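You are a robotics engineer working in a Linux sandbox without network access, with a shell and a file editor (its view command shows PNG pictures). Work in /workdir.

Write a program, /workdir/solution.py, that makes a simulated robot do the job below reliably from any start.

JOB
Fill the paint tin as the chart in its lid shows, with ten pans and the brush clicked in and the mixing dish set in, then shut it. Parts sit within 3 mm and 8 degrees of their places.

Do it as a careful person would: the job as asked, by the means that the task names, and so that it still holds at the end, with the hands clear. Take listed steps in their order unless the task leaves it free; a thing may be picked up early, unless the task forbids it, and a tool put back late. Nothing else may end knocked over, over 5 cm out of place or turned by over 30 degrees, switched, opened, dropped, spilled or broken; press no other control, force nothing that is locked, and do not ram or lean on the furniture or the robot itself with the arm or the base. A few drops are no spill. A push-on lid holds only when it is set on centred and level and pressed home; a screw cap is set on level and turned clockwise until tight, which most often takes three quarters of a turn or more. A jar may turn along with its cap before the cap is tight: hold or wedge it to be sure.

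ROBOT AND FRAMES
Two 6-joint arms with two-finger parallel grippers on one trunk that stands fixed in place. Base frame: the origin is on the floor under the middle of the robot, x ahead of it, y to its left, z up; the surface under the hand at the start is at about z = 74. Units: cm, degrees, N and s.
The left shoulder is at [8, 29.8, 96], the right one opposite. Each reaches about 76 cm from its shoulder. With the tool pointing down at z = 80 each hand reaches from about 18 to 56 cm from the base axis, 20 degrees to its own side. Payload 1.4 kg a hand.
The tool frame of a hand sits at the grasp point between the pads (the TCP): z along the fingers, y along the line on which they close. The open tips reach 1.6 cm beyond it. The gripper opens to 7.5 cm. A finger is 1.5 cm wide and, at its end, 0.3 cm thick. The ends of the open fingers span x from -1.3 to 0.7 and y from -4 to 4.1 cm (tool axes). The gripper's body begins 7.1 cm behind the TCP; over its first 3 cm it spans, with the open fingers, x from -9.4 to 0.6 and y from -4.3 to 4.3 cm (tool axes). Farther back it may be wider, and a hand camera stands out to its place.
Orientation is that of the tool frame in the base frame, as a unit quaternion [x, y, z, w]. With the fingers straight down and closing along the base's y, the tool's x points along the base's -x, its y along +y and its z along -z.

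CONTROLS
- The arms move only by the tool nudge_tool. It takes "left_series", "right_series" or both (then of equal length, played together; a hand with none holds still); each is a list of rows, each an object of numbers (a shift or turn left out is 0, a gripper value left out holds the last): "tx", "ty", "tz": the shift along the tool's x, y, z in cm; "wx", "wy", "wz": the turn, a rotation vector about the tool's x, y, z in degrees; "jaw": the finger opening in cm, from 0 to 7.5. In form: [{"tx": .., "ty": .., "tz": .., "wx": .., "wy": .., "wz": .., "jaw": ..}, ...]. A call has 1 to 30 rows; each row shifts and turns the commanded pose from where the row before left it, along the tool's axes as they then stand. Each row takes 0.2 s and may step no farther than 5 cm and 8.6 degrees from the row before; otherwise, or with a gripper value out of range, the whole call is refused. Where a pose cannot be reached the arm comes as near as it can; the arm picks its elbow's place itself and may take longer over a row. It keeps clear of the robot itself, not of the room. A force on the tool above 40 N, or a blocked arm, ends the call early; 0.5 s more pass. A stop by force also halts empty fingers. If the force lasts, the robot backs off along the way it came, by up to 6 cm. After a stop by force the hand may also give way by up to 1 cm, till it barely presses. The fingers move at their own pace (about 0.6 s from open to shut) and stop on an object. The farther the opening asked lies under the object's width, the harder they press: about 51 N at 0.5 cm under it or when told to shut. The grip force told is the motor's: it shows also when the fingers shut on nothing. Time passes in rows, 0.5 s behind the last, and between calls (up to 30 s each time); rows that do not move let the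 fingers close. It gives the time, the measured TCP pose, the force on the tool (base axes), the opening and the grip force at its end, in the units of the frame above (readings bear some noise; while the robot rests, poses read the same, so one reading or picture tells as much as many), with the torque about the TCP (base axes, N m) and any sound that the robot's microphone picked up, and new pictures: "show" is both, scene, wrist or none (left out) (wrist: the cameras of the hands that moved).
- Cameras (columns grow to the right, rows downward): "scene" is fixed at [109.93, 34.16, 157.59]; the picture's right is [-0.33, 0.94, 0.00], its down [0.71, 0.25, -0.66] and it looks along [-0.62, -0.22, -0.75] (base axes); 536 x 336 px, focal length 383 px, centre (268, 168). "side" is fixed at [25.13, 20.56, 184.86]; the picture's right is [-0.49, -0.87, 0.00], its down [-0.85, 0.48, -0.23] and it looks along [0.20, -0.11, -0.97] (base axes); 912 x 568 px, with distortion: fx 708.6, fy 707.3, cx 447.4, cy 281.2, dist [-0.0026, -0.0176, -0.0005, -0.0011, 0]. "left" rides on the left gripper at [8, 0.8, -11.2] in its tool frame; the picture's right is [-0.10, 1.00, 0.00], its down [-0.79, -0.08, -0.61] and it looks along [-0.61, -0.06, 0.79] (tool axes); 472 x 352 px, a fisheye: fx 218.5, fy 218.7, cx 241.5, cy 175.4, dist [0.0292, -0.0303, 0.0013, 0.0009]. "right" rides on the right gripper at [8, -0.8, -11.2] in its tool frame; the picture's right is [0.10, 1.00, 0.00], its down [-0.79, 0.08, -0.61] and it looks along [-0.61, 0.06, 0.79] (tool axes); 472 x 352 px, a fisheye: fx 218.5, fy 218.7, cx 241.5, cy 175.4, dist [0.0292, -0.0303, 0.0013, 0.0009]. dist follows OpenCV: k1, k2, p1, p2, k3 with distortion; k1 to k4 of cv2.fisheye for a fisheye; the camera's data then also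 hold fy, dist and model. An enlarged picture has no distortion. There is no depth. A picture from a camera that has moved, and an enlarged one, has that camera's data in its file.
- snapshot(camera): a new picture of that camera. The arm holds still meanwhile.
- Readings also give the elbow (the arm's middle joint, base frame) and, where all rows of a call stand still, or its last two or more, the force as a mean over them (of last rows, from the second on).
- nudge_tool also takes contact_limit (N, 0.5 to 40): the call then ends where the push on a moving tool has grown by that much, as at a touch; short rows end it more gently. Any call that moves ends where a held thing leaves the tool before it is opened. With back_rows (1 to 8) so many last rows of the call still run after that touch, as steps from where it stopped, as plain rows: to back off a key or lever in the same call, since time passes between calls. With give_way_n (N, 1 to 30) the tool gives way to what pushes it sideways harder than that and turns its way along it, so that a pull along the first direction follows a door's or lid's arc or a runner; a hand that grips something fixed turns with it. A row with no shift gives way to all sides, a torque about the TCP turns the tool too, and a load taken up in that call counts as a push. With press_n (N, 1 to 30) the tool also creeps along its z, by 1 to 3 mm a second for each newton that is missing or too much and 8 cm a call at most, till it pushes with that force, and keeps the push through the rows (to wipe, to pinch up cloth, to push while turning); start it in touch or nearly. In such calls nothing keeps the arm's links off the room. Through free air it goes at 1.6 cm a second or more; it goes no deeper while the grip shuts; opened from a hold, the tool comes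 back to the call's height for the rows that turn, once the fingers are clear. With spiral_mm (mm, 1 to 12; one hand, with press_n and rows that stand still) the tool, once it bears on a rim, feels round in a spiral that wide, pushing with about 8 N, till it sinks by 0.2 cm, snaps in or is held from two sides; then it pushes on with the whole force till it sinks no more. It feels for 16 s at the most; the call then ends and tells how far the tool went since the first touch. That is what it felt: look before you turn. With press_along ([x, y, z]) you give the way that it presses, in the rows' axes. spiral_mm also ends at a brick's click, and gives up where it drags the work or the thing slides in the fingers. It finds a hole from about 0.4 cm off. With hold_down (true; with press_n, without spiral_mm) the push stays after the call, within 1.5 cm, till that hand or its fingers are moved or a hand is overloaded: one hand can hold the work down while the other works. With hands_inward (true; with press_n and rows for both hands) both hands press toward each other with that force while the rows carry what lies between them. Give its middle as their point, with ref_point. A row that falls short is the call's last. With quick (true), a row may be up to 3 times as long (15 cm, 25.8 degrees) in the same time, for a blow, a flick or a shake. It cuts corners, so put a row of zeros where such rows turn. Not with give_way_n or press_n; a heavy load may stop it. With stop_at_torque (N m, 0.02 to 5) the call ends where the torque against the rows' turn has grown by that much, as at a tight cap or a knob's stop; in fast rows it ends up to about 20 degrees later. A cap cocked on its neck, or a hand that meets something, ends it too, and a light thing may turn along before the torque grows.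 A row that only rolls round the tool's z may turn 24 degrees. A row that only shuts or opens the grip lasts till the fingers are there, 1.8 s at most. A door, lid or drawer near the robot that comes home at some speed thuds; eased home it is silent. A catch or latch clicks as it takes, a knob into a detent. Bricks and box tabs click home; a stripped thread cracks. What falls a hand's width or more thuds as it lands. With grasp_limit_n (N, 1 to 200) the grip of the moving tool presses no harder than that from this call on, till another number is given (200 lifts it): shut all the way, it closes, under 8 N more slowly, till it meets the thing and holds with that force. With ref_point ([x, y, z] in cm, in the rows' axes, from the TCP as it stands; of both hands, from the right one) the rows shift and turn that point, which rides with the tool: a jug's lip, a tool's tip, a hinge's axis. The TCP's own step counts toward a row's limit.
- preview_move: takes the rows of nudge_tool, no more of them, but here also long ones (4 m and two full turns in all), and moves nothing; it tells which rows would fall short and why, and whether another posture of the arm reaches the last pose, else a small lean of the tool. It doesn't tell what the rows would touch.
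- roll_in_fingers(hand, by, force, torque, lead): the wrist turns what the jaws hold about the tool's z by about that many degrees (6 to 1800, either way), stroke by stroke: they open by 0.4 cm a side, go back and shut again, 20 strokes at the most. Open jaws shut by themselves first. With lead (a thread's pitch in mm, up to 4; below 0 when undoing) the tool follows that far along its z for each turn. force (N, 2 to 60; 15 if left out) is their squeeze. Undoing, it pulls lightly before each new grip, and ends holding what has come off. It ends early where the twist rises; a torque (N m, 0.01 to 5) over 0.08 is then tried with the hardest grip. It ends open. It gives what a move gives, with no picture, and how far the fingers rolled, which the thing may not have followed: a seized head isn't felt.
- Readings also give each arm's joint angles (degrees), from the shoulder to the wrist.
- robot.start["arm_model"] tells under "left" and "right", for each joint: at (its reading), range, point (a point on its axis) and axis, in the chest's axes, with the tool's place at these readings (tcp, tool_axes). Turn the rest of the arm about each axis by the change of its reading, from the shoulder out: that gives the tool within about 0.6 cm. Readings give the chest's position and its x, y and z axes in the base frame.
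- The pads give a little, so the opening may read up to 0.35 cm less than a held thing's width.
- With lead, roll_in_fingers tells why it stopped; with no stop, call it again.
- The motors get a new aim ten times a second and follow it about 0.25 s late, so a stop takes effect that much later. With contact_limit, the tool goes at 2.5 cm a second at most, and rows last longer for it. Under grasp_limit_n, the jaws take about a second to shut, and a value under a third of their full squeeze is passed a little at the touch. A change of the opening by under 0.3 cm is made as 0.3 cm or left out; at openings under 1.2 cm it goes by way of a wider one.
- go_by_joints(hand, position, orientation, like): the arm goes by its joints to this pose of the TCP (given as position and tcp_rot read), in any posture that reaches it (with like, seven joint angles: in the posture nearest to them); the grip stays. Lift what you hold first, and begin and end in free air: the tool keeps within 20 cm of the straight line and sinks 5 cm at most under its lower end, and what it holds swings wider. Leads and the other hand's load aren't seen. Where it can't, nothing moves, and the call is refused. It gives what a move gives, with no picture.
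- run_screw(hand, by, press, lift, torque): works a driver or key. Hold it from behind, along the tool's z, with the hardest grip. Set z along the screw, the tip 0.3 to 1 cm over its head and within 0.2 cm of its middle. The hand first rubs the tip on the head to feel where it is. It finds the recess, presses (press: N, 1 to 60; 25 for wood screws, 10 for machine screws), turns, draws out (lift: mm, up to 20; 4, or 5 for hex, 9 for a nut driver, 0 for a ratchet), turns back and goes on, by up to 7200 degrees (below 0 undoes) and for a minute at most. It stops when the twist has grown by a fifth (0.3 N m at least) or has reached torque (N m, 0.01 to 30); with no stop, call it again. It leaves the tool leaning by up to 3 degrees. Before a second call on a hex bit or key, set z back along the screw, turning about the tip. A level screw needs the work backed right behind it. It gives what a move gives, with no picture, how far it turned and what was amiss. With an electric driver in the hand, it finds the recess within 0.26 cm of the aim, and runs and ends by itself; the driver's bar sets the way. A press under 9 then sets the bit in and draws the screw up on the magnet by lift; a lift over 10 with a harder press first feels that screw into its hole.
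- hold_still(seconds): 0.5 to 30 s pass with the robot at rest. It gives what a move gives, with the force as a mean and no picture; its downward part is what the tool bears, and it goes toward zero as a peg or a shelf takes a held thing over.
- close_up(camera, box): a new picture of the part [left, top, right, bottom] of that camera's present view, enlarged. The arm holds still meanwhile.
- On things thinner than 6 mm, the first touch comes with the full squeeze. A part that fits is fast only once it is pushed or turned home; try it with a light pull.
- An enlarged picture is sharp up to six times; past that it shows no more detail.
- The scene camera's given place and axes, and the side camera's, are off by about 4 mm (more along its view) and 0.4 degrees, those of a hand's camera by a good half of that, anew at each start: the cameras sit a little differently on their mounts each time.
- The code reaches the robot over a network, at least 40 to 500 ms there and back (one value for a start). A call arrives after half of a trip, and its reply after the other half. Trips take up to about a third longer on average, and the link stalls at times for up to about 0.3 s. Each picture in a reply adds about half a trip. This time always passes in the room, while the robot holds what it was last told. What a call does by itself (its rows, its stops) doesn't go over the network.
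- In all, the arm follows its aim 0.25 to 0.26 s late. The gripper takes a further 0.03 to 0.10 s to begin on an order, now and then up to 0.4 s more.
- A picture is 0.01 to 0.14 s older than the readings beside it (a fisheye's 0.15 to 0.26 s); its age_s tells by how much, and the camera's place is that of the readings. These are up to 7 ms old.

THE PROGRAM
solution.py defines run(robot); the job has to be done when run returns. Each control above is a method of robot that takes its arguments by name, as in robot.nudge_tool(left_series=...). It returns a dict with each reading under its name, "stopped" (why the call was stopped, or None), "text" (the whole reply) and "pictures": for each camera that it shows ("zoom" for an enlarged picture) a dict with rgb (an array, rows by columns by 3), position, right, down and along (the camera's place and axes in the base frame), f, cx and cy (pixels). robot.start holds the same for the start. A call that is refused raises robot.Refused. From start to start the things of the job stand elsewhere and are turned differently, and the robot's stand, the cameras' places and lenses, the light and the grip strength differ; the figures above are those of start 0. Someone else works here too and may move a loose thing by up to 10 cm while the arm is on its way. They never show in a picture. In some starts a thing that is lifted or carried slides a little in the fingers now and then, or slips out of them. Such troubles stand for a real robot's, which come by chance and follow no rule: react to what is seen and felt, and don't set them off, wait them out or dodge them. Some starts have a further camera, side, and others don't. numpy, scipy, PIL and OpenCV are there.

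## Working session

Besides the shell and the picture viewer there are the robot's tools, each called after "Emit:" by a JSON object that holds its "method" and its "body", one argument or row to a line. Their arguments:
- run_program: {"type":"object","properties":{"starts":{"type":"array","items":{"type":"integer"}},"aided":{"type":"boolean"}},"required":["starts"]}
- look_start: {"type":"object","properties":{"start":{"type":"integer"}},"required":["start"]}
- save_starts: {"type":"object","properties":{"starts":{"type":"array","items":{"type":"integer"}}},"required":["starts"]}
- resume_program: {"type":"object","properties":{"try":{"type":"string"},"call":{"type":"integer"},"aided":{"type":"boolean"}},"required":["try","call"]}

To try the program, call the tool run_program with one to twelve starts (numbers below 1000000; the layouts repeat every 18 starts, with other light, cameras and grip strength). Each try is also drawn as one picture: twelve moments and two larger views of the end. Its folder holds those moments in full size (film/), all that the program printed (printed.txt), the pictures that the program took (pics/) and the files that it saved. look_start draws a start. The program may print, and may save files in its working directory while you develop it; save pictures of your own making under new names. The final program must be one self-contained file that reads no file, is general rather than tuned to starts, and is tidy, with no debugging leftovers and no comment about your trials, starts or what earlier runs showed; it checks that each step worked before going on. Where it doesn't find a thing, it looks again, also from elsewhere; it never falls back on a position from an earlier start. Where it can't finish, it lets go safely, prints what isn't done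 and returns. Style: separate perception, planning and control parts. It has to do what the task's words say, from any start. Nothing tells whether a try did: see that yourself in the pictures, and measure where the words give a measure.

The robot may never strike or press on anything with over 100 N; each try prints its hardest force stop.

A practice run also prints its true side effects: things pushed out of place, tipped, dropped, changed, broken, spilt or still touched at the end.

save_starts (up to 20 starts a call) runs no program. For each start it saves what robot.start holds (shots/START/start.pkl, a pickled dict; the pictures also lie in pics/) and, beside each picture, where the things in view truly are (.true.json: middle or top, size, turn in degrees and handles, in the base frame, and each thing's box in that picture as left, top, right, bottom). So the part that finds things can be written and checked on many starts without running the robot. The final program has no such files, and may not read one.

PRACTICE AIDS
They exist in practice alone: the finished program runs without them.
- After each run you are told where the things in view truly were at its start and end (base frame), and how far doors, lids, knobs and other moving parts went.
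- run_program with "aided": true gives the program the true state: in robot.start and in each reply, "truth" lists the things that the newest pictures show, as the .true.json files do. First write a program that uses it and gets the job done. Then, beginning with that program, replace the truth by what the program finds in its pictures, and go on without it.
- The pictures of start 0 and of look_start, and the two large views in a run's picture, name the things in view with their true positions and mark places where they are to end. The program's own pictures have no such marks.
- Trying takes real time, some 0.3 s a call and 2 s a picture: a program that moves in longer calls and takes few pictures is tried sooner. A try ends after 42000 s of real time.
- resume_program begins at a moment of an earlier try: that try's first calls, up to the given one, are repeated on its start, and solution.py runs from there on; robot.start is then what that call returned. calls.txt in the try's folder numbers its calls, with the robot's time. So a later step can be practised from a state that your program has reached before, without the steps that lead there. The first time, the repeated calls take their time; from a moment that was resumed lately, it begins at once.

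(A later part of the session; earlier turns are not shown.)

Emit:
{"method": "run_program", "body": {
  "starts": [300,301,302,303,304,305,306,307,308,309,310,311]
}}

```text
start 300: the program ran to its end; ended at 1267 s after 864 calls; force stops 0; side effects: none; picture: runs/061_start300/film.png
truly, at the start (base frame, cm): paint tin middle [44.2, 9.9, 75.4], turned 94.0 degrees; mixing dish middle [54.0, 27.9, 75.3], turned -92.0 degrees; yellow paint pan middle [38.4, 37.8, 74.9], turned 147.0 degrees; orange paint pan middle [58.0, -8.5, 75.3], turned 102.0 degrees; red paint pan middle [55.5, 45.5, 75.3], turned -122.0 degrees; pink paint pan middle [52.0, -7.9, 75.3], turned 104.0 degrees; purple paint pan middle [49.3, 50.1, 75.3], turned -152.0 degrees; blue paint pan middle [42.2, -4.8, 75.3], turned 29.0 degrees; teal paint pan middle [62.4, -24.3, 75.3], turned 129.0 degrees; green paint pan middle [44.2, 30.5, 75.3], turned 67.0 degrees; brown paint pan middle [66.9, -7.1, 75.3], turned 31.0 degrees; black paint pan middle [46.9, 25.7, 75.3], turned 26.0 degrees; pocket brush middle [62.9, 44.7, 75.8], turned -89.0 degrees; white paint pan middle [48.0, -20.4, 75.3], turned -91.0 degrees; grey paint pan middle [55.0, 32.7, 75.3], turned -79.0 degrees; paint tin lid middle [32.4, 9.1, 75.4], turned to 180.0 degrees (shut 0.0, open 180.0)
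truly, at the end (base frame, cm): paint tin middle [47.7, 10.6, 75.4], turned 69.0 degrees; mixing dish middle [49.9, 16.0, 75.7], turned -111.0 degrees; yellow paint pan middle [42.7, 5.3, 75.7], turned 69.0 degrees; orange paint pan middle [43.5, 7.3, 75.7], turned 69.0 degrees; red paint pan middle [44.3, 9.4, 75.7], turned 68.0 degrees; pink paint pan middle [45.1, 11.4, 75.7], turned 69.0 degrees; purple paint pan middle [45.9, 13.5, 75.7], turned 69.0 degrees; blue paint pan middle [47.7, 3.3, 75.7], turned 69.0 degrees; teal paint pan middle [48.5, 5.3, 75.7], turned -111.0 degrees; green paint pan middle [49.3, 7.4, 75.7], turned -111.0 degrees; brown paint pan middle [50.1, 9.4, 75.7], turned -111.0 degrees; black paint pan middle [50.9, 11.5, 75.7], turned -112.0 degrees; pocket brush middle [46.8, 8.3, 75.8], turned 69.0 degrees; grey paint pan middle [55.0, 32.7, 75.3], turned -79.0 degrees; white paint pan middle [48.0, -20.4, 75.3], turned -91.0 degrees; brush rest middle [63.0, 45.6, 75.4], turned -89.0 degrees
truly, parts that move: paint tin lid turns from 0 (shut) to 180 (open) degrees: 180 at the start, -0 to 180 on the way, -0 at the end
The tin is filled and shut.

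start 301: the program ran to its end; ended at 1330 s after 851 calls; force stops 0; side effects: none; picture: runs/061_start301/film.png
truly, at the start (base frame, cm): paint tin middle [47.7, 9.2, 75.4], turned 93.0 degrees; mixing dish middle [66.7, 27.6, 75.3], turned 25.0 degrees; yellow paint pan middle [40.3, 34.4, 75.1], turned -100.0 degrees; orange paint pan middle [61.5, -9.9, 75.3], turned 103.0 degrees; red paint pan middle [54.2, 46.8, 75.3], turned 59.0 degrees; pink paint pan middle [42.4, -25.3, 75.3], turned -165.0 degrees; purple paint pan middle [49.7, 33.7, 75.3], turned -18.0 degrees; blue paint pan middle [41.2, -13.8, 75.3], turned -56.0 degrees; teal paint pan middle [65.9, 2.4, 75.3], turned -179.0 degrees; green paint pan middle [57.3, 39.2, 75.3], turned -39.0 degrees; brown paint pan middle [64.1, -17.1, 75.3], turned -167.0 degrees; black paint pan middle [49.0, 43.6, 75.3], turned 3.0 degrees; pocket brush middle [64.1, 40.9, 75.8], turned -91.0 degrees; grey paint pan middle [55.8, 29.1, 75.3], turned -80.0 degrees; white paint pan middle [47.7, -23.9, 75.3], turned -92.0 degrees; paint tin lid middle [35.9, 8.6, 75.4], turned to 180.0 degrees (shut 0.0, open 180.0)
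truly, at the end (base frame, cm): paint tin middle [49.4, 10.3, 75.4], turned 143.0 degrees; mixing dish middle [44.7, 13.7, 75.7], turned 143.0 degrees; yellow paint pan middle [53.3, 4.1, 75.7], turned -36.0 degrees; orange paint pan middle [51.5, 5.4, 75.7], turned 143.0 degrees; red paint pan middle [49.7, 6.7, 75.7], turned -36.0 degrees; pink paint pan middle [48.0, 8.0, 75.7], turned 144.0 degrees; purple paint pan middle [46.2, 9.3, 75.7], turned -37.0 degrees; blue paint pan middle [56.5, 8.4, 75.7], turned -37.0 degrees; teal paint pan middle [54.7, 9.7, 75.7], turned 143.0 degrees; green paint pan middle [53.0, 11.0, 75.7], turned -37.0 degrees; brown paint pan middle [51.2, 12.3, 75.7], turned 144.0 degrees; black paint pan middle [49.4, 13.6, 75.7], turned -37.0 degrees; pocket brush middle [51.4, 8.8, 75.8], turned 143.0 degrees; white paint pan middle [47.7, -23.9, 75.3], turned -92.0 degrees; grey paint pan middle [55.8, 29.1, 75.3], turned -80.0 degrees
truly, parts that move: paint tin lid turns from 0 (shut) to 180 (open) degrees: 180 at the start, -0 to 180 on the way, -0 at the end
The tin is filled and shut.

start 302: the program ran to its end; ended at 1674 s after 1210 calls; force stops 1, the hardest at 40 N; side effects: none; picture: runs/061_start302/film.png
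truly, at the start (base frame, cm): paint tin middle [50.7, 9.1, 75.4], turned 112.0 degrees; mixing dish middle [64.3, 20.3, 75.3], turned 19.0 degrees; yellow paint pan middle [60.8, 28.7, 75.3], turned 160.0 degrees; orange paint pan middle [62.5, -3.5, 75.3], turned -97.0 degrees; red paint pan middle [54.6, 47.9, 75.3], turned -67.0 degrees; pink paint pan middle [41.7, -9.7, 75.3], turned 58.0 degrees; purple paint pan middle [41.7, 24.1, 75.3], turned -29.0 degrees; blue paint pan middle [51.0, -17.8, 75.3], turned 166.0 degrees; teal paint pan middle [61.4, -10.1, 75.3], turned -37.0 degrees; green paint pan middle [48.0, 37.7, 75.3], turned 165.0 degrees; brown paint pan middle [64.9, -22.6, 75.3], turned 56.0 degrees; black paint pan middle [42.8, 33.8, 75.3], turned -160.0 degrees; pocket brush middle [63.8, 40.4, 75.8], turned -91.0 degrees; white paint pan middle [47.2, -24.3, 75.3], turned -92.0 degrees; paint tin lid middle [39.8, 4.7, 75.4], turned to 180.0 degrees (shut 0.0, open 180.0); grey paint pan middle [55.6, 28.6, 75.3], turned -80.0 degrees
truly, at the end (base frame, cm): paint tin middle [48.5, 9.2, 75.4], turned 135.0 degrees; mixing dish middle [44.3, 13.3, 75.7], turned -44.0 degrees; yellow paint pan middle [51.4, 2.5, 75.7], turned 135.0 degrees; orange paint pan middle [49.9, 4.1, 75.7], turned 135.0 degrees; red paint pan middle [48.3, 5.6, 75.7], turned 136.0 degrees; pink paint pan middle [46.7, 7.2, 75.7], turned 135.0 degrees; purple paint pan middle [45.1, 8.7, 75.7], turned -44.0 degrees; blue paint pan middle [55.2, 6.4, 75.7], turned 136.0 degrees; teal paint pan middle [53.6, 7.9, 75.7], turned -44.0 degrees; green paint pan middle [52.1, 9.5, 75.7], turned 136.0 degrees; brown paint pan middle [50.5, 11.0, 75.7], turned 136.0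 degrees; black paint pan middle [48.9, 12.6, 75.7], turned 136.0 degrees; pocket brush middle [50.2, 7.5, 75.8], turned 136.0 degrees; white paint pan middle [47.2, -24.3, 75.3], turned -92.0 degrees; grey paint pan middle [55.6, 28.6, 75.3], turned -80.0 degrees
truly, parts that move: paint tin lid turns from 0 (shut) to 180 (open) degrees: 180 at the start, -0 to 180 on the way, -0 at the end
The tin is filled and shut.

start 303: the program ran to its end; ended at 1015 s after 715 calls; force stops 0; side effects: none; picture: runs/061_start303/film.png
truly, at the start (base frame, cm): paint tin middle [48.5, 7.0, 75.4], turned -90.0 degrees; mixing dish middle [47.9, 28.5, 75.3], turned -20.0 degrees; yellow paint pan middle [58.3, 32.2, 75.3], turned -65.0 degrees; orange paint pan middle [60.2, -28.6, 75.3], turned 61.0 degrees; red paint pan middle [50.8, 40.7, 75.3], turned -82.0 degrees; pink paint pan middle [37.7, 1.1, 74.5], turned 38.0 degrees; purple paint pan middle [42.5, 42.1, 75.3], turned 52.0 degrees; blue paint pan middle [47.2, -29.5, 75.3], turned 112.0 degrees; teal paint pan middle [68.3, -10.6, 75.3], turned -88.0 degrees; green paint pan middle [41.4, 32.6, 75.3], turned -110.0 degrees; brown paint pan middle [61.6, -3.9, 75.3], turned 114.0 degrees; black paint pan middle [55.5, 41.1, 75.3], turned 46.0 degrees; pocket brush middle [64.2, 40.2, 75.8], turned -90.0 degrees; white paint pan middle [48.6, -24.8, 75.3], turned -91.0 degrees
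truly, at the end (base frame, cm): paint tin middle [45.3, 9.7, 75.4], turned -115.0 degrees; mixing dish middle [42.9, 4.5, 75.7], turned 65.0 degrees; yellow paint pan middle [50.6, 14.8, 75.7], turned 65.0 degrees; orange paint pan middle [49.7, 12.8, 75.7], turned 66.0 degrees; red paint pan middle [48.8, 10.8, 75.7], turned 66.0 degrees; pink paint pan middle [47.9, 8.8, 75.7], turned 65.0 degrees; purple paint pan middle [47.0, 6.8, 75.7], turned -115.0 degrees; blue paint pan middle [45.7, 17.1, 75.7], turned -115.0 degrees; teal paint pan middle [44.8, 15.1, 75.7], turned -115.0 degrees; green paint pan middle [43.9, 13.1, 75.7], turned 66.0 degrees; brown paint pan middle [43.0, 11.1, 75.7], turned 65.0 degrees; black paint pan middle [42.1, 9.1, 75.7], turned -115.0 degrees; pocket brush middle [46.4, 12.0, 75.8], turned -115.0 degrees; white paint pan middle [48.6, -24.8, 75.3], turned -91.0 degrees; grey paint pan middle [56.1, 28.3, 75.3], turned -80.0 degrees
truly, parts that move: paint tin lid turns from 0 (shut) to 180 (open) degrees: 180 at the start, -0 to 180 on the way, -0 at the end
The tin is filled and shut.

start 304: the program ran to its end; ended at 1442 s after 969 calls; force stops 0; side effects: none; picture: runs/061_start304/film.png
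truly, at the start (base frame, cm): paint tin middle [48.5, 2.0, 75.4], turned -90.0 degrees; mixing dish middle [47.5, 24.7, 75.3], turned 3.0 degrees; yellow paint pan middle [55.9, 38.4, 75.3], turned -38.0 degrees; orange paint pan middle [58.1, -10.0, 75.3], turned -56.0 degrees; red paint pan middle [41.8, 30.3, 75.3], turned -98.0 degrees; pink paint pan middle [48.0, -13.8, 75.3], turned -119.0 degrees; purple paint pan middle [40.7, 20.6, 75.2], turned 134.0 degrees; blue paint pan middle [41.3, -20.3, 75.3], turned 170.0 degrees; teal paint pan middle [55.2, -20.8, 75.3], turned 66.0 degrees; green paint pan middle [49.5, 34.1, 75.3], turned 73.0 degrees; brown paint pan middle [56.1, -35.3, 75.3], turned 16.0 degrees; black paint pan middle [41.2, 25.1, 75.3], turned 70.0 degrees; pocket brush middle [64.2, 35.2, 75.8], turned -90.0 degrees; white paint pan middle [48.6, -29.8, 75.3], turned -91.0 degrees; grey paint pan middle [56.1, 23.3, 75.3], turned -80.0 degrees; grey work mat middle [56.0, 0.0, 74.4], turned -90.0 degrees
truly, at the end (base frame, cm): paint tin middle [45.8, 4.6, 75.4], turned -117.0 degrees; mixing dish middle [43.2, -0.5, 75.7], turned -117.0 degrees; yellow paint pan middle [51.3, 9.5, 75.7], turned -116.0 degrees; orange paint pan middle [50.3, 7.5, 75.7], turned -116.0 degrees; red paint pan middle [49.3, 5.6, 75.7], turned -117.0 degrees; pink paint pan middle [48.3, 3.6, 75.7], turned 64.0 degrees; purple paint pan middle [47.4, 1.6, 75.7], turned 63.0 degrees; blue paint pan middle [46.5, 11.9, 75.7], turned -117.0 degrees; teal paint pan middle [45.5, 10.0, 75.7], turned 64.0 degrees; green paint pan middle [44.5, 8.0, 75.7], turned -116.0 degrees; brown paint pan middle [43.5, 6.0, 75.7], turned 64.0 degrees; black paint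 pan middle [42.5, 4.1, 75.7], turned 63.0 degrees; pocket brush middle [47.0, 6.9, 75.8], turned -117.0 degrees; white paint pan middle [48.6, -29.8, 75.3], turned -91.0 degrees; grey paint pan middle [56.1, 23.3, 75.3], turned -79.0 degrees
truly, parts that move: paint tin lid turns from 0 (shut) to 180 (open) degrees: 180 at the start, -0 to 180 on the way, -0 at the end
The tin is filled and shut.

start 305: the program ran to its end; ended at 1295 s after 837 calls; force stops 0; side effects: none; picture: runs/061_start305/film.png
truly, at the start (base frame, cm): paint tin middle [48.5, 12.0, 75.4], turned -90.0 degrees; mixing dish middle [64.7, 25.2, 75.3], turned -72.0 degrees; yellow paint pan middle [52.9, 40.5, 75.3], turned -74.0 degrees; orange paint pan middle [53.7, -17.4, 75.3], turned -137.0 degrees; red paint pan middle [40.0, 41.4, 75.0], turned 123.0 degrees; pink paint pan middle [41.4, -2.0, 75.3], turned -162.0 degrees; purple paint pan middle [52.3, 47.3, 75.3], turned 102.0 degrees; blue paint pan middle [46.5, -6.8, 75.3], turned 139.0 degrees; teal paint pan middle [61.0, -7.0, 75.3], turned -91.0 degrees; green paint pan middle [48.6, 40.3, 75.3], turned -6.0 degrees; brown paint pan middle [65.9, -2.0, 75.3], turned 123.0 degrees; black paint pan middle [48.6, 33.7, 75.3], turned 9.0 degrees; pocket brush middle [64.2, 45.2, 75.8], turned -90.0 degrees; white paint pan middle [48.6, -19.8, 75.3], turned -91.0 degrees
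truly, at the end (base frame, cm): paint tin middle [46.7, 13.5, 75.4], turned -118.0 degrees; mixing dish middle [44.0, 8.4, 75.7], turned -118.0 degrees; yellow paint pan middle [52.2, 18.3, 75.7], turned -117.0 degrees; orange paint pan middle [51.2, 16.3, 75.7], turned -119.0 degrees; red paint pan middle [50.2, 14.4, 75.7], turned 63.0 degrees; pink paint pan middle [49.1, 12.4, 75.7], turned 63.0 degrees; purple paint pan middle [48.1, 10.5, 75.7], turned 62.0 degrees; blue paint pan middle [47.4, 20.8, 75.7], turned 62.0 degrees; teal paint pan middle [46.4, 18.8, 75.7], turned -118.0 degrees; green paint pan middle [45.4, 16.9, 75.7], turned -118.0 degrees; brown paint pan middle [44.4, 14.9, 75.7], turned 62.0 degrees; black paint pan middle [43.3, 13.0, 75.7], turned -118.0 degrees; pocket brush middle [47.8, 15.7, 75.8], turned -118.0 degrees; grey paint pan middle [56.1, 33.3, 75.3], turned -80.0 degrees; white paint pan middle [48.6, -19.8, 75.3], turned -91.0 degrees; paint tin lid middle [46.7, 13.5, 76.8], turned to -0.0 degrees (shut 0.0, open 180.0)
truly, parts that move: paint tin lid turns from 0 (shut) to 180 (open) degrees: 180 at the start, -0 to 180 on the way, -0 at the end
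The tin is filled and shut.

start 306: the program ran to its end; ended at 1273 s after 780 calls; force stops 1, the hardest at 41 N; side effects: none; picture: runs/061_start306/film.png
truly, at the start (base frame, cm): paint tin middle [43.9, 14.4, 75.4], turned 58.0 degrees; mixing dish middle [66.7, 15.8, 75.3], turned 32.0 degrees; yellow paint pan middle [64.1, 32.8, 75.3], turned -132.0 degrees; orange paint pan middle [58.9, -4.4, 75.3], turned -87.0 degrees; red paint pan middle [46.6, 38.3, 75.3], turned 85.0 degrees; pink paint pan middle [42.0, -15.2, 75.3], turned -122.0 degrees; purple paint pan middle [51.5, 34.2, 75.3], turned 49.0 degrees; blue paint pan middle [49.7, -8.4, 75.3], turned 43.0 degrees; teal paint pan middle [53.6, -26.2, 75.3], turned 0.0 degrees; green paint pan middle [69.0, 25.7, 75.3], turned -161.0 degrees; brown paint pan middle [66.6, 1.7, 75.3], turned -122.0 degrees; black paint pan middle [50.1, 48.4, 75.3], turned 54.0 degrees; pocket brush middle [64.2, 45.2, 75.8], turned -90.0 degrees; paint tin lid middle [33.9, 20.7, 75.4], turned to 180.0 degrees (shut 0.0, open 180.0); white paint pan middle [48.6, -19.8, 75.3], turned -91.0 degrees; grey paint pan middle [56.1, 33.3, 75.3], turned -80.0 degrees
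truly, at the end (base frame, cm): paint tin middle [42.4, 14.5, 75.4], turned 51.0 degrees; mixing dish middle [46.0, 19.1, 75.7], turned -129.0 degrees; yellow paint pan middle [36.0, 11.0, 75.7], turned 51.0 degrees; orange paint pan middle [37.4, 12.7, 75.7], turned -129.0 degrees; red paint pan middle [38.8, 14.4, 75.7], turned -129.0 degrees; pink paint pan middle [40.2, 16.1, 75.7], turned -129.0 degrees; purple paint pan middle [41.5, 17.8, 75.7], turned 50.0 degrees; blue paint pan middle [40.2, 7.6, 75.7], turned 51.0 degrees; teal paint pan middle [41.6, 9.3, 75.7], turned 51.0 degrees; green paint pan middle [43.0, 11.0, 75.7], turned -128.0 degrees; brown paint pan middle [44.4, 12.7, 75.7], turned -129.0 degrees; black paint pan middle [45.7, 14.4, 75.7], turned 51.0 degrees; pocket brush middle [40.8, 12.7, 75.9], turned 51.0 degrees; grey paint pan middle [56.1, 33.3, 75.3], turned -79.0 degrees; paint tin lid middle [42.4, 14.5, 76.8], turned to -0.0 degrees (shut 0.0, open 180.0); white paint pan middle [48.6, -19.8, 75.3], turned -91.0 degrees
truly, parts that move: paint tin lid turns from 0 (shut) to 180 (open) degrees: 180 at the start, -0 to 180 on the way, -0 at the end
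The tin is filled and shut.

start 307: the program ran to its end; ended at 1191 s after 918 calls; force stops 0; side effects: none; picture: runs/061_start307/film.png
truly, at the start (base frame, cm): paint tin middle [31.2, 26.7, 75.4], turned 45.0 degrees; mixing dish middle [15.8, 64.7, 75.3], turned 59.0 degrees; yellow paint pan middle [32.7, 53.4, 75.3], turned 112.0 degrees; orange paint pan middle [52.2, 25.1, 75.3], turned 36.0 degrees; red paint pan middle [11.3, 45.8, 75.3], turned -145.0 degrees; pink paint pan middle [51.5, 6.3, 75.3], turned 147.0 degrees; purple paint pan middle [14.6, 55.9, 75.3], turned 131.0 degrees; blue paint pan middle [44.2, 12.3, 75.3], turned 122.0 degrees; teal paint pan middle [66.6, 26.4, 75.3], turned 21.0 degrees; green paint pan middle [12.2, 51.9, 75.3], turned -122.0 degrees; brown paint pan middle [54.6, 38.2, 75.3], turned -179.0 degrees; black paint pan middle [19.6, 55.9, 75.3], turned 144.0 degrees; pocket brush middle [25.2, 64.5, 75.8], turned -46.0 degrees; brush rest middle [24.6, 65.1, 75.4], turned -46.0 degrees; grey paint pan middle [27.7, 50.3, 75.3], turned -35.0 degrees; paint tin lid middle [22.9, 35.0, 75.4], turned to 180.0 degrees (shut 0.0, open 180.0)
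truly, at the end (base frame, cm): paint tin middle [34.5, 24.9, 75.4], turned 23.0 degrees; mixing dish middle [39.9, 27.3, 75.7], turned -156.0 degrees; yellow paint pan middle [27.2, 24.7, 75.7], turned 24.0 degrees; orange paint pan middle [29.2, 25.6, 75.7], turned 23.0 degrees; red paint pan middle [31.3, 26.5, 75.7], turned 24.0 degrees; pink paint pan middle [33.3, 27.3, 75.7], turned -157.0 degrees; purple paint pan middle [35.3, 28.2, 75.7], turned 23.0 degrees; blue paint pan middle [29.4, 19.8, 75.7], turned -157.0 degrees; teal paint pan middle [31.4, 20.6, 75.7], turned 23.0 degrees; green paint pan middle [33.4, 21.5, 75.7], turned -157.0 degrees; brown paint pan middle [35.4, 22.4, 75.7], turned -157.0 degrees; black paint pan middle [37.4, 23.2, 75.7], turned -157.0 degrees; pocket brush middle [32.2, 23.9, 75.8], turned 24.0 degrees; grey paint pan middle [27.7, 50.3, 75.3], turned -35.0 degrees; paint tin lid middle [34.5, 24.9, 76.8], turned to -0.0 degrees (shut 0.0, open 180.0); brush rest middle [24.7, 65.2, 75.4], turned -46.0 degrees
truly, parts that move: paint tin lid turns from 0 (shut) to 180 (open) degrees: 180 at the start, -0 to 180 on the way, -0 at the end
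The tin is filled and shut.

start 308: the program ran to its end; ended at 965 s after 620 calls; force stops 0; side effects: none; picture: runs/061_start308/film.png
truly, at the start (base frame, cm): paint tin middle [44.2, 6.5, 75.4], turned 2.0 degrees; mixing dish middle [56.0, 47.8, 75.3], turned -77.0 degrees; yellow paint pan middle [54.5, 38.7, 75.3], turned 72.0 degrees; orange paint pan middle [60.4, -17.0, 75.3], turned -104.0 degrees; red paint pan middle [62.7, 24.0, 75.3], turned 17.0 degrees; pink paint pan middle [35.4, -10.7, 74.5], turned 15.0 degrees; purple paint pan middle [39.6, 38.0, 74.9], turned -145.0 degrees; blue paint pan middle [46.2, -30.2, 75.3], turned 160.0 degrees; teal paint pan middle [57.3, -9.6, 75.3], turned -15.0 degrees; green paint pan middle [68.7, 11.0, 75.3], turned -16.0 degrees; brown paint pan middle [53.5, -34.0, 75.3], turned 166.0 degrees; black paint pan middle [47.3, 42.9, 75.3], turned -113.0 degrees; pocket brush middle [64.2, 40.2, 75.8], turned -90.0 degrees; paint tin lid middle [43.8, 18.3, 75.4], turned to 180.0 degrees (shut 0.0, open 180.0); grey paint pan middle [56.1, 28.3, 75.3], turned -80.0 degrees; white paint pan middle [48.6, -24.8, 75.3], turned -91.0 degrees
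truly, at the end (base frame, cm): paint tin middle [44.1, 6.6, 75.4], turned 2.0 degrees; mixing dish middle [49.9, 6.8, 75.7], turned -178.0 degrees; yellow paint pan middle [37.2, 9.0, 75.7], turned 2.0 degrees; orange paint pan middle [39.4, 9.1, 75.7], turned -178.0 degrees; red paint pan middle [41.6, 9.2, 75.7], turned 3.0 degrees; pink paint pan middle [43.8, 9.3, 75.7], turned 2.0 degrees; purple paint pan middle [46.0, 9.4, 75.7], turned -178.0 degrees; blue paint pan middle [37.4, 3.6, 75.7], turned -178.0 degrees; teal paint pan middle [39.6, 3.7, 75.7], turned 2.0 degrees; green paint pan middle [41.8, 3.8, 75.7], turned 2.0 degrees; brown paint pan middle [44.0, 3.9, 75.7], turned -178.0 degrees; black paint pan middle [46.2, 4.0, 75.7], turned -177.0 degrees; pocket brush middle [41.6, 6.5, 75.8], turned 2.0 degrees; white paint pan middle [48.6, -24.8, 75.3], turned -91.0 degrees; grey paint pan middle [56.1, 28.3, 75.3], turned -79.0 degrees
truly, parts that move: paint tin lid turns from 0 (shut) to 180 (open) degrees: 180 at the start, -0 to 180 on the way, -0 at the end
The tin is filled and shut.

start 309: the program ran to its end; ended at 1104 s after 803 calls; force stops 0; side effects: none; picture: runs/061_start309/film.png
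truly, at the start (base frame, cm): paint tin middle [41.1, 19.2, 75.4], turned -133.0 degrees; mixing dish middle [57.8, 46.3, 75.3], turned -148.0 degrees; yellow paint pan middle [48.9, 52.1, 75.3], turned -2.0 degrees; orange paint pan middle [53.2, -21.2, 75.3], turned -132.0 degrees; red paint pan middle [62.5, 21.8, 75.3], turned -78.0 degrees; pink paint pan middle [40.7, -8.1, 75.2], turned 141.0 degrees; purple paint pan middle [62.0, 27.3, 75.3], turned -163.0 degrees; blue paint pan middle [46.0, -4.0, 75.3], turned 126.0 degrees; teal paint pan middle [61.8, -19.7, 75.3], turned -134.0 degrees; green paint pan middle [50.8, 42.5, 75.3], turned 55.0 degrees; brown paint pan middle [62.0, -9.6, 75.3], turned 105.0 degrees; black paint pan middle [45.0, 45.8, 75.3], turned 76.0 degrees; pocket brush middle [64.2, 50.2, 75.8], turned -90.0 degrees; grey paint pan middle [56.1, 38.3, 75.3], turned -80.0 degrees; white paint pan middle [48.6, -14.8, 75.3], turned -91.0 degrees; brush rest middle [64.2, 51.0, 75.4], turned -90.0 degrees
truly, at the end (base frame, cm): paint tin middle [41.1, 19.0, 75.5], turned -133.0 degrees; mixing dish middle [37.1, 14.8, 75.4], turned 47.0 degrees; yellow paint pan middle [47.6, 22.2, 76.2], turned 47.0 degrees; orange paint pan middle [46.1, 20.6, 76.1], turned 47.0 degrees; red paint pan middle [44.6, 19.0, 76.0], turned -133.0 degrees; pink paint pan middle [43.2, 17.4, 75.9], turned -134.0 degrees; purple paint pan middle [41.7, 15.7, 75.8], turned -132.0 degrees; blue paint pan middle [43.7, 25.9, 75.9], turned -132.0 degrees; teal paint pan middle [42.2, 24.3, 75.8], turned -133.0 degrees; green paint pan middle [40.7, 22.6, 75.7], turned 48.0 degrees; brown paint pan middle [39.2, 21.0, 75.6], turned 48.0 degrees;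 black paint pan middle [37.7, 19.4, 75.5], turned -133.0 degrees; pocket brush middle [42.7, 20.9, 76.0], turned -133.0 degrees; paint tin lid middle [41.0, 19.0, 76.8], turned to -0.0 degrees (shut 0.0, open 180.0); grey paint pan middle [56.1, 38.3, 75.3], turned -80.0 degrees
truly, parts that move: paint tin lid turns from 0 (shut) to 180 (open) degrees: 180 at the start, -0 to 180 on the way, -0 at the end
The tin is filled and shut.

start 310: the program ran to its end; ended at 1244 s after 898 calls; force stops 0; side effects: none; picture: runs/061_start310/film.png
truly, at the start (base frame, cm): paint tin middle [51.7, 12.9, 75.4], turned -170.0 degrees; mixing dish middle [62.6, 27.9, 75.3], turned -6.0 degrees; yellow paint pan middle [52.7, 42.9, 75.3], turned -101.0 degrees; orange paint pan middle [55.9, -31.4, 75.3], turned -120.0 degrees; red paint pan middle [66.7, 17.4, 75.3], turned 180.0 degrees; pink paint pan middle [43.0, -8.6, 75.3], turned -30.0 degrees; purple paint pan middle [42.7, 41.7, 75.3], turned 143.0 degrees; blue paint pan middle [39.7, -14.1, 75.3], turned -53.0 degrees; teal paint pan middle [66.0, -13.3, 75.3], turned 157.0 degrees; green paint pan middle [46.9, 44.3, 75.3], turned 10.0 degrees; brown paint pan middle [57.3, -8.0, 75.3], turned -87.0 degrees; black paint pan middle [59.7, 50.1, 75.3], turned -30.0 degrees; pocket brush middle [63.1, 42.1, 75.8], turned -90.0 degrees; white paint pan middle [47.1, -22.8, 75.3], turned -92.0 degrees; grey paint pan middle [54.9, 30.2, 75.3], turned -80.0 degrees; brush rest middle [63.1, 42.9, 75.4], turned -90.0 degrees
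truly, at the end (base frame, cm): paint tin middle [52.8, 12.1, 75.4], turned -170.0 degrees; mixing dish middle [47.0, 11.1, 75.7], turned 10.0 degrees; yellow paint pan middle [59.9, 10.6, 75.7], turned -170.0 degrees; orange paint pan middle [57.8, 10.2, 75.7], turned -170.0 degrees; red paint pan middle [55.6, 9.8, 75.7], turned -170.0 degrees; pink paint pan middle [53.4, 9.4, 75.7], turned 10.0 degrees; blue paint pan middle [59.0, 15.9, 75.7], turned 10.0 degrees; teal paint pan middle [56.8, 15.5, 75.7], turned -170.0 degrees; green paint pan middle [54.7, 15.1, 75.7], turned 10.0 degrees; brown paint pan middle [52.5, 14.8, 75.7], turned 11.0 degrees; black paint pan middle [50.3, 14.4, 75.7], turned 9.0 degrees; pocket brush middle [55.2, 12.5, 75.8], turned -170.0 degrees; white paint pan middle [47.1, -22.8, 75.3], turned -92.0 degrees; grey paint pan middle [55.0, 30.2, 75.3], turned -80.0 degrees
truly, parts that move: paint tin lid turns from 0 (shut) to 180 (open) degrees: 180 at the start, -0 to 180 on the way, -0 at the end
The tin is filled and shut.

start 311: the program ran to its end; ended at 930 s after 694 calls; force stops 0; side effects: none; picture: runs/061_start311/film.png
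truly, at the start (base frame, cm): paint tin middle [39.6, 10.4, 75.4], turned -171.0 degrees; mixing dish middle [56.0, 48.1, 75.3], turned 96.0 degrees; yellow paint pan middle [58.2, 42.7, 75.3], turned 145.0 degrees; orange paint pan middle [60.0, -0.2, 75.3], turned 130.0 degrees; red paint pan middle [55.8, 32.6, 75.3], turned -98.0 degrees; pink paint pan middle [47.7, -31.9, 75.3], turned 121.0 degrees; purple paint pan middle [48.4, 42.5, 75.3], turned -23.0 degrees; blue paint pan middle [41.2, -11.1, 75.3], turned 148.0 degrees; teal paint pan middle [61.7, -7.8, 75.3], turned -93.0 degrees; green paint pan middle [47.6, 34.2, 75.3], turned -1.0 degrees; brown paint pan middle [56.9, -23.1, 75.3], turned -47.0 degrees; black paint pan middle [42.2, 38.3, 75.3], turned 57.0 degrees; pocket brush middle [63.7, 39.8, 75.8], turned -91.0 degrees; white paint pan middle [46.5, -24.7, 75.3], turned -93.0 degrees; grey paint pan middle [55.3, 28.1, 75.3], turned -81.0 degrees; brush rest middle [63.7, 40.6, 75.4], turned -91.0 degrees
truly, at the end (base frame, cm): paint tin middle [42.8, 9.8, 75.4], turned 159.0 degrees; mixing dish middle [37.4, 11.8, 75.7], turned -21.0 degrees; yellow paint pan middle [48.2, 4.9, 75.7], turned 159.0 degrees; orange paint pan middle [46.1, 5.7, 75.7], turned 160.0 degrees; red paint pan middle [44.1, 6.4, 75.7], turned -20.0 degrees; pink paint pan middle [42.0, 7.2, 75.7], turned 159.0 degrees; purple paint pan middle [39.9, 8.0, 75.7], turned -20.0 degrees; blue paint pan middle [50.1, 10.0, 75.7], turned 159.0 degrees; teal paint pan middle [48.0, 10.7, 75.7], turned -21.0 degrees; green paint pan middle [46.0, 11.5, 75.7], turned -20.0 degrees; brown paint pan middle [43.9, 12.3, 75.7], turned -20.0 degrees; black paint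 pan middle [41.8, 13.0, 75.7], turned -21.0 degrees; pocket brush middle [45.1, 8.9, 75.8], turned 160.0 degrees; white paint pan middle [46.5, -24.7, 75.3], turned -93.0 degrees; grey paint pan middle [55.3, 28.1, 75.3], turned -81.0 degrees
truly, parts that move: paint tin lid turns from 0 (shut) to 180 (open) degrees: 180 at the start, -0 to 180 on the way, -0 at the end
The tin is filled and shut.
```

```bash
cd /workdir; ls runs/061_start310 runs/061_start310/film; head -c 1500 runs/061_start310/calls.txt; echo; for d in runs/061_*; do echo $d $(grep -a -o -i "thud\|pop\b\|snap\|click\|left the tool\|held thing[a-z ]*\|blocked\|force [a-z ]*stop" $d/calls.txt | sort | uniq -c | tr '\n' ' '); done
```

```text
runs/061_start310:
calls.txt
film
film.png
pics
printed.txt
solution.py

runs/061_start310/film:
00_0s.png
01_32s.png
02_86s.png
03_128s.png
04_206s.png
05_289s.png
06_454s.png
07_624s.png
08_771s.png
09_904s.png
10_1119s.png
11_1244s.png
1 2.4 s nudge_tool
2 3.2 s go_by_joints
3 5.3 s nudge_tool
4 6.2 s go_by_joints
5 7.8 s nudge_tool
6 8.7 s go_by_joints
7 8.9 s snapshot
8 9.1 s close_up
9 10.8 s nudge_tool
10 11.8 s go_by_joints
11 13.4 s nudge_tool
12 14.3 s go_by_joints
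13 14.4 s snapshot
14 14.6 s close_up
15 16.4 s nudge_tool
16 17.2 s go_by_joints
17 17.4 s snapshot
18 17.7 s close_up
19 21.1 s nudge_tool
20 21.9 s go_by_joints
21 22.1 s snapshot
22 22.4 s close_up
23 25.2 s nudge_tool
24 26.1 s go_by_joints
25 26.2 s snapshot
26 26.5 s close_up
27 27.1 s close_up
28 27.5 s close_up
29 28.2 s close_up
30 28.8 s close_up
31 29.5 s close_up
32 32.3 s nudge_tool
33 33.2 s go_by_joints
34 33.3 s snapshot
35 33.5 s close_up
36 34.1 s close_up
37 34.9 s close_up
38 35.4 s close_up
39 38.7 s nudge_tool
40 39.5 s go_by_joints
41 42.4 s nudge_tool
42 43.2 s go_by_joints
43 43.4 s snapshot
44 43.6 s close_up
45 44.4 s close_up
46 45.0 s close_up
47 45.6 s close_up
48 46.3 s close_up
49 46.7 s close_up
50 47.2 s close_up
51 47.8 s close_up
52 51.0 s nudge_tool
53 51.8 s go_by_joints
54 51.9 s snapshot
55 52.1 s close_up
56 54.8 s nudge_tool
57 55.6 s go_by_joints
58 60.0 s nudge_tool
59 60.9 s go_by_joints
60 61.2 s close_up
61 63.9 s nudge_tool
62 64.0 s close_up
63 66.6 s nudge_tool
64 69.0 s nudge_tool
65 71.5 s nudge_tool
66 71.6 s close_up
67 72.8 s nudge_tool
68 74.4 s nudge_tool
69 76.0 s nudge_tool
70 79.7 s nudge_tool
71 80.6 s go_by_joints
72 80.7 s snapshot
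73 83.3 s nudge_tool
74 83.4 s close_up
75 83
runs/061_start300 141 snap
runs/061_start301 112 snap
runs/061_start302 207 snap
runs/061_start303 106 snap
runs/061_start304 153 snap
runs/061_start305 126 snap
runs/061_start306 109 snap
runs/061_start307 130 snap
runs/061_start308 88 snap
runs/061_start309 118 snap
runs/061_start310 150 snap
runs/061_start311 112 snap
```

View /workdir/runs/061_start310/film.png

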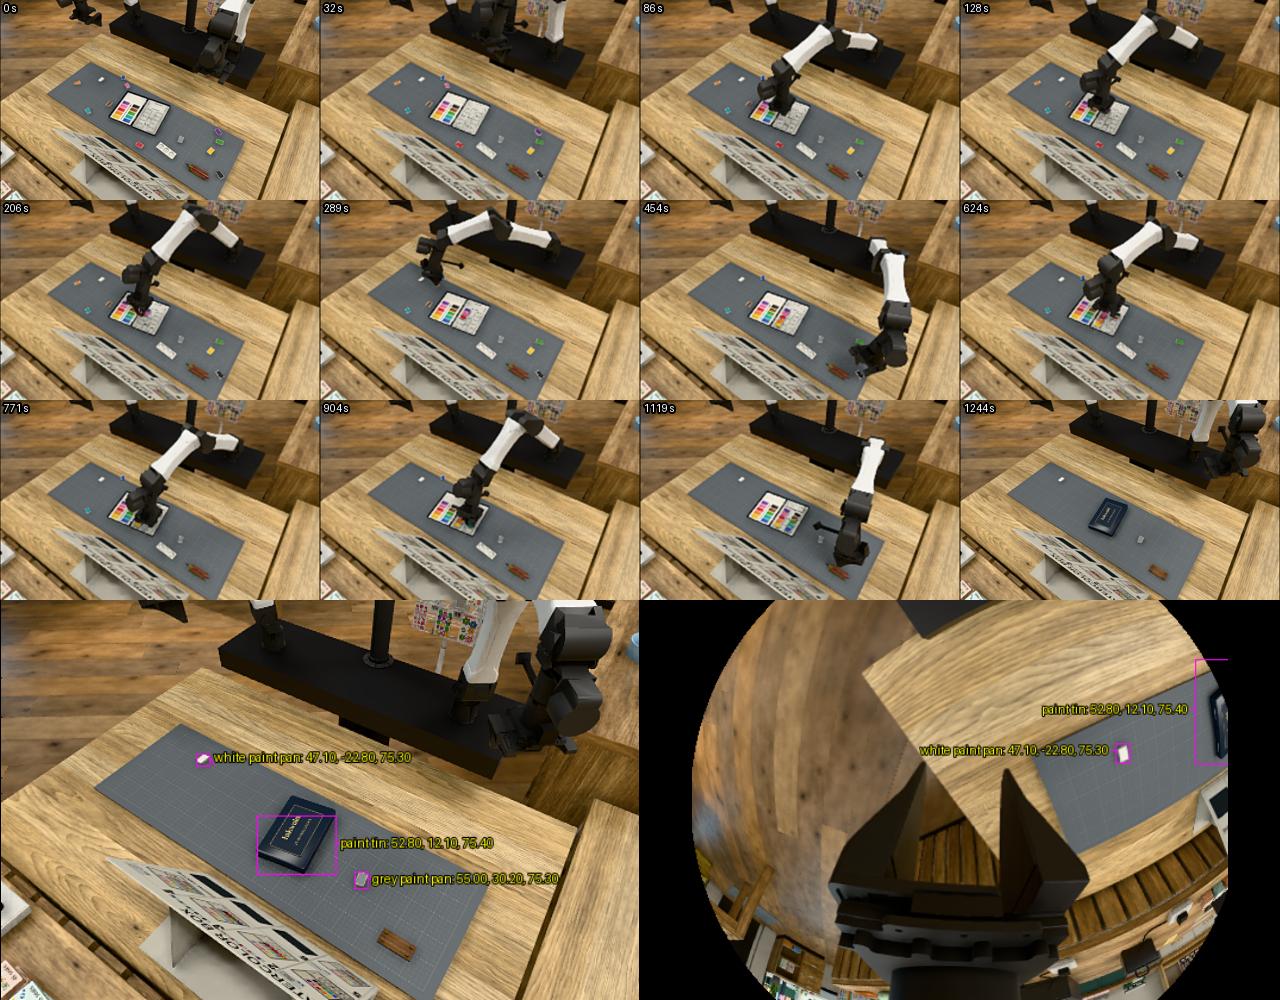

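View /workdir/runs/061_start309/film.png

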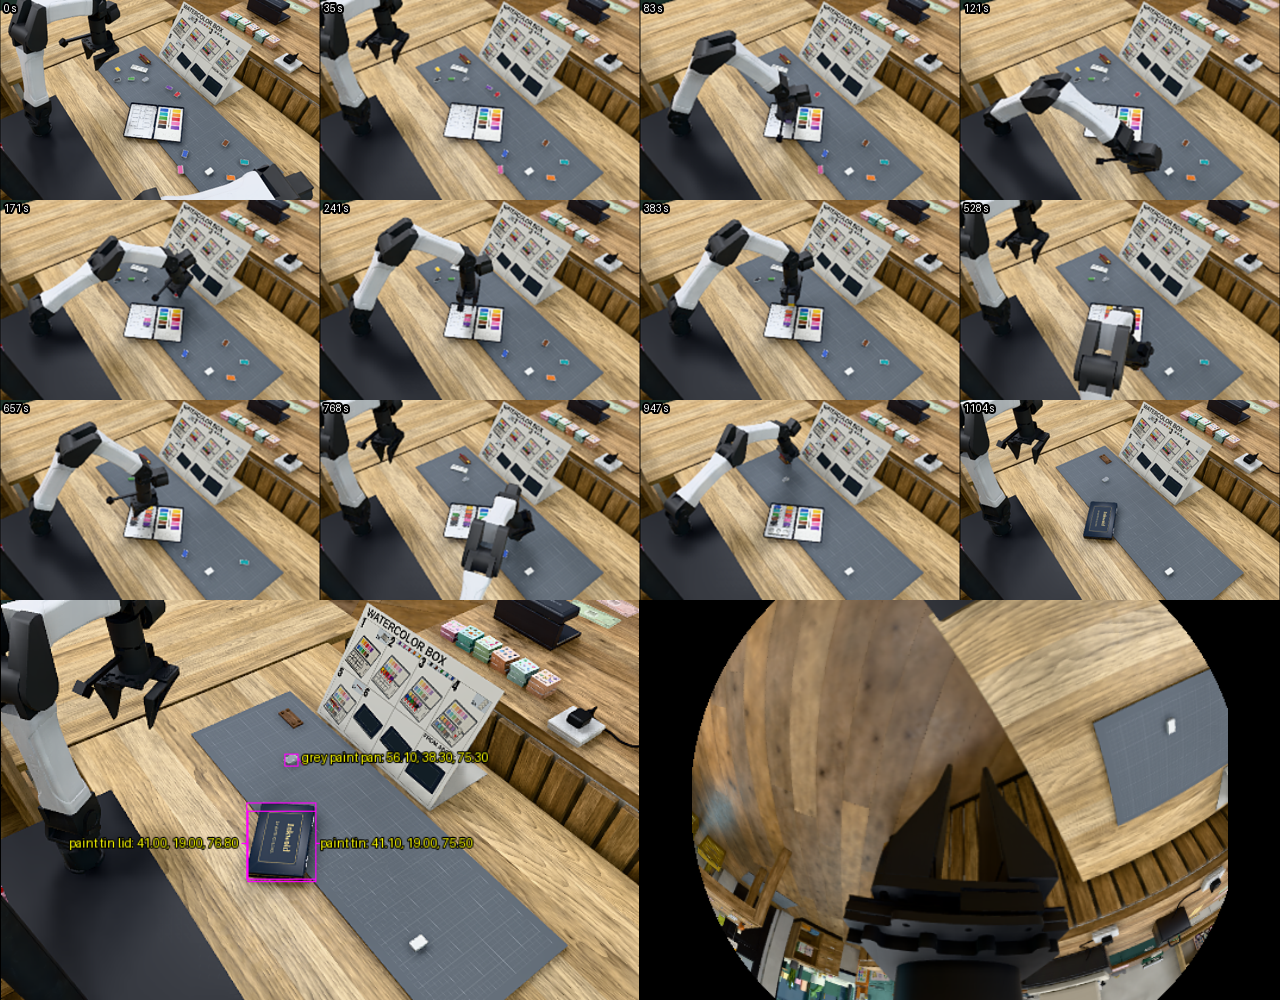

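```bash
cd /workdir && cat > t91.py <<'E'
import numpy as np
# true end places of run 061: tin x,y,yaw ; dish ; 10 pans ; brush (x,y,turn)
R={300:"47.7 10.6 69|49.9 16.0 -111|42.7 5.3 69|43.5 7.3 69|44.3 9.4 68|45.1 11.4 69|45.9 13.5 69|47.7 3.3 69|48.5 5.3 -111|49.3 7.4 -111|50.1 9.4 -111|50.9 11.5 -112|46.8 8.3 69",
301:"49.4 10.3 143|44.7 13.7 143|53.3 4.1 -36|51.5 5.4 143|49.7 6.7 -36|48.0 8.0 144|46.2 9.3 -37|56.5 8.4 -37|54.7 9.7 143|53.0 11.0 -37|51.2 12.3 144|49.4 13.6 -37|51.4 8.8 143",
302:"48.5 9.2 135|44.3 13.3 -44|51.4 2.5 135|49.9 4.1 135|48.3 5.6 136|46.7 7.2 135|45.1 8.7 -44|55.2 6.4 136|53.6 7.9 -44|52.1 9.5 136|50.5 11.0 136|48.9 12.6 136|50.2 7.5 136",
303:"45.3 9.7 -115|42.9 4.5 65|50.6 14.8 65|49.7 12.8 66|48.8 10.8 66|47.9 8.8 65|47.0 6.8 -115|45.7 17.1 -115|44.8 15.1 -115|43.9 13.1 66|43.0 11.1 65|42.1 9.1 -115|46.4 12.0 -115",
304:"45.8 4.6 -117|43.2 -0.5 -117|51.3 9.5 -116|50.3 7.5 -116|49.3 5.6 -117|48.3 3.6 64|47.4 1.6 63|46.5 11.9 -117|45.5 10.0 64|44.5 8.0 -116|43.5 6.0 64|42.5 4.1 63|47.0 6.9 -117",
305:"46.7 13.5 -118|44.0 8.4 -118|52.2 18.3 -117|51.2 16.3 -119|50.2 14.4 63|49.1 12.4 63|48.1 10.5 62|47.4 20.8 62|46.4 18.8 -118|45.4 16.9 -118|44.4 14.9 62|43.3 13.0 -118|47.8 15.7 -118",
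306:"42.4 14.5 51|46.0 19.1 -129|36.0 11.0 51|37.4 12.7 -129|38.8 14.4 -129|40.2 16.1 -129|41.5 17.8 50|40.2 7.6 51|41.6 9.3 51|43.0 11.0 -128|44.4 12.7 -129|45.7 14.4 51|40.8 12.7 51",
307:"34.5 24.9 23|39.9 27.3 -156|27.2 24.7 24|29.2 25.6 23|31.3 26.5 24|33.3 27.3 -157|35.3 28.2 23|29.4 19.8 -157|31.4 20.6 23|33.4 21.5 -157|35.4 22.4 -157|37.4 23.2 -157|32.2 23.9 24",
308:"44.1 6.6 2|49.9 6.8 -178|37.2 9.0 2|39.4 9.1 -178|41.6 9.2 3|43.8 9.3 2|46.0 9.4 -178|37.4 3.6 -178|39.6 3.7 2|41.8 3.8 2|44.0 3.9 -178|46.2 4.0 -177|41.6 6.5 2",
309:"41.1 19.0 -133|37.1 14.8 47|47.6 22.2 47|46.1 20.6 47|44.6 19.0 -133|43.2 17.4 -134|41.7 15.7 -132|43.7 25.9 -132|42.2 24.3 -133|40.7 22.6 48|39.2 21.0 48|37.7 19.4 -133|42.7 20.9 -133",
310:"52.8 12.1 -170|47.0 11.1 10|59.9 10.6 -170|57.8 10.2 -170|55.6 9.8 -170|53.4 9.4 10|nan nan nan|59.0 15.9 10|56.8 15.5 -170|54.7 15.1 10|52.5 14.8 11|50.3 14.4 9|55.2 12.5 -170",
311:"42.8 9.8 159|37.4 11.8 -21|48.2 4.9 159|46.1 5.7 160|44.1 6.4 -20|42.0 7.2 159|39.9 8.0 -20|50.1 10.0 159|48.0 10.7 -21|46.0 11.5 -20|43.9 12.3 -20|41.8 13.0 -21|45.1 8.9 160"}
S=np.array([(5.8,0)]+[(-6.8+2.2*i,y) for y in(2.7,-2.7) for i in range(5)]+[(-2.45,0)])
for k,v in R.items():
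    a=np.array([x.split() for x in v.split('|')],float); t=np.radians(a[0,2]); M=np.array([[np.cos(t),-np.sin(t)],[np.sin(t),np.cos(t)]])
    e=np.linalg.norm((a[1:,:2]-a[0,:2])@M-S,axis=1); d=np.abs((a[1:,2]-a[0,2]+90)%180-90)
    print(k,'worst %.1f mm, %.0f deg; brush way %d'%(10*np.nanmax(e),np.nanmax(d),(a[-1,2]-a[0,2]+180)%360-180))
E
python3 t91.py; ls runs/061_start310/pics | grep png | tail -45 | tr '\n' ' '; grep -v "nudge_tool$\|go_by_joints$\|snapshot$\|close_up$" runs/061_*/calls.txt | head
```

```text
300 worst 1.2 mm, 1 deg; brush way 0
301 worst 1.1 mm, 1 deg; brush way 0
302 worst 1.2 mm, 1 deg; brush way 1
303 worst 1.2 mm, 1 deg; brush way 0
304 worst 1.5 mm, 1 deg; brush way 0
305 worst 1.1 mm, 1 deg; brush way 0
306 worst 1.2 mm, 1 deg; brush way 0
307 worst 1.5 mm, 1 deg; brush way 1
308 worst 0.6 mm, 1 deg; brush way 0
309 worst 1.4 mm, 1 deg; brush way 0
310 worst 1.0 mm, 1 deg; brush way 0
311 worst 1.2 mm, 1 deg; brush way 1
849_left.png 850_zoom.png 855_zoom.png 857_zoom.png 859_zoom.png 863_zoom.png 874_left.png 876_zoom.png 877_left.png 879_left.png 887_left.png 888_zoom.png 891_left.png 892_left.png 893_zoom.png 894_zoom.png 895_zoom.png 896_zoom.png 897_zoom.png 898_zoom.png 899_zoom.png 902_left.png 903_zoom.png 904_zoom.png 905_zoom.png 906_zoom.png 907_zoom.png 908_zoom.png 909_zoom.png 910_zoom.png 911_zoom.png 912_zoom.png 913_zoom.png 914_zoom.png 918_zoom.png 919_left.png 922_left.png 924_left.png 926_left.png 928_left.png 935_left.png 943_zoom.png 946_left.png 948_left.png 956_zoom.png 
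```

```bash
cd /workdir && python3 -c "
import cv2,numpy as np
d='runs/061_start310/pics/'
a=cv2.imread(d+'918_zoom.png'); b=cv2.imread(d+'912_zoom.png'); c=cv2.imread(d+'902_left.png')
f=lambda im:cv2.resize(im,(int(im.shape[1]*420/im.shape[0]),420))
cv2.imwrite('v/end310.png',np.hstack([f(c),f(b),f(a)]))"; ls runs/061_start310/pics | grep -v png | head -3; cat runs/061_start310/printed.txt; diff runs/061_start310/solution.py solution.py && echo same
```

```text
000_left.json
000_right.json
000_scene.json
The tin is filled and shut.
same
```

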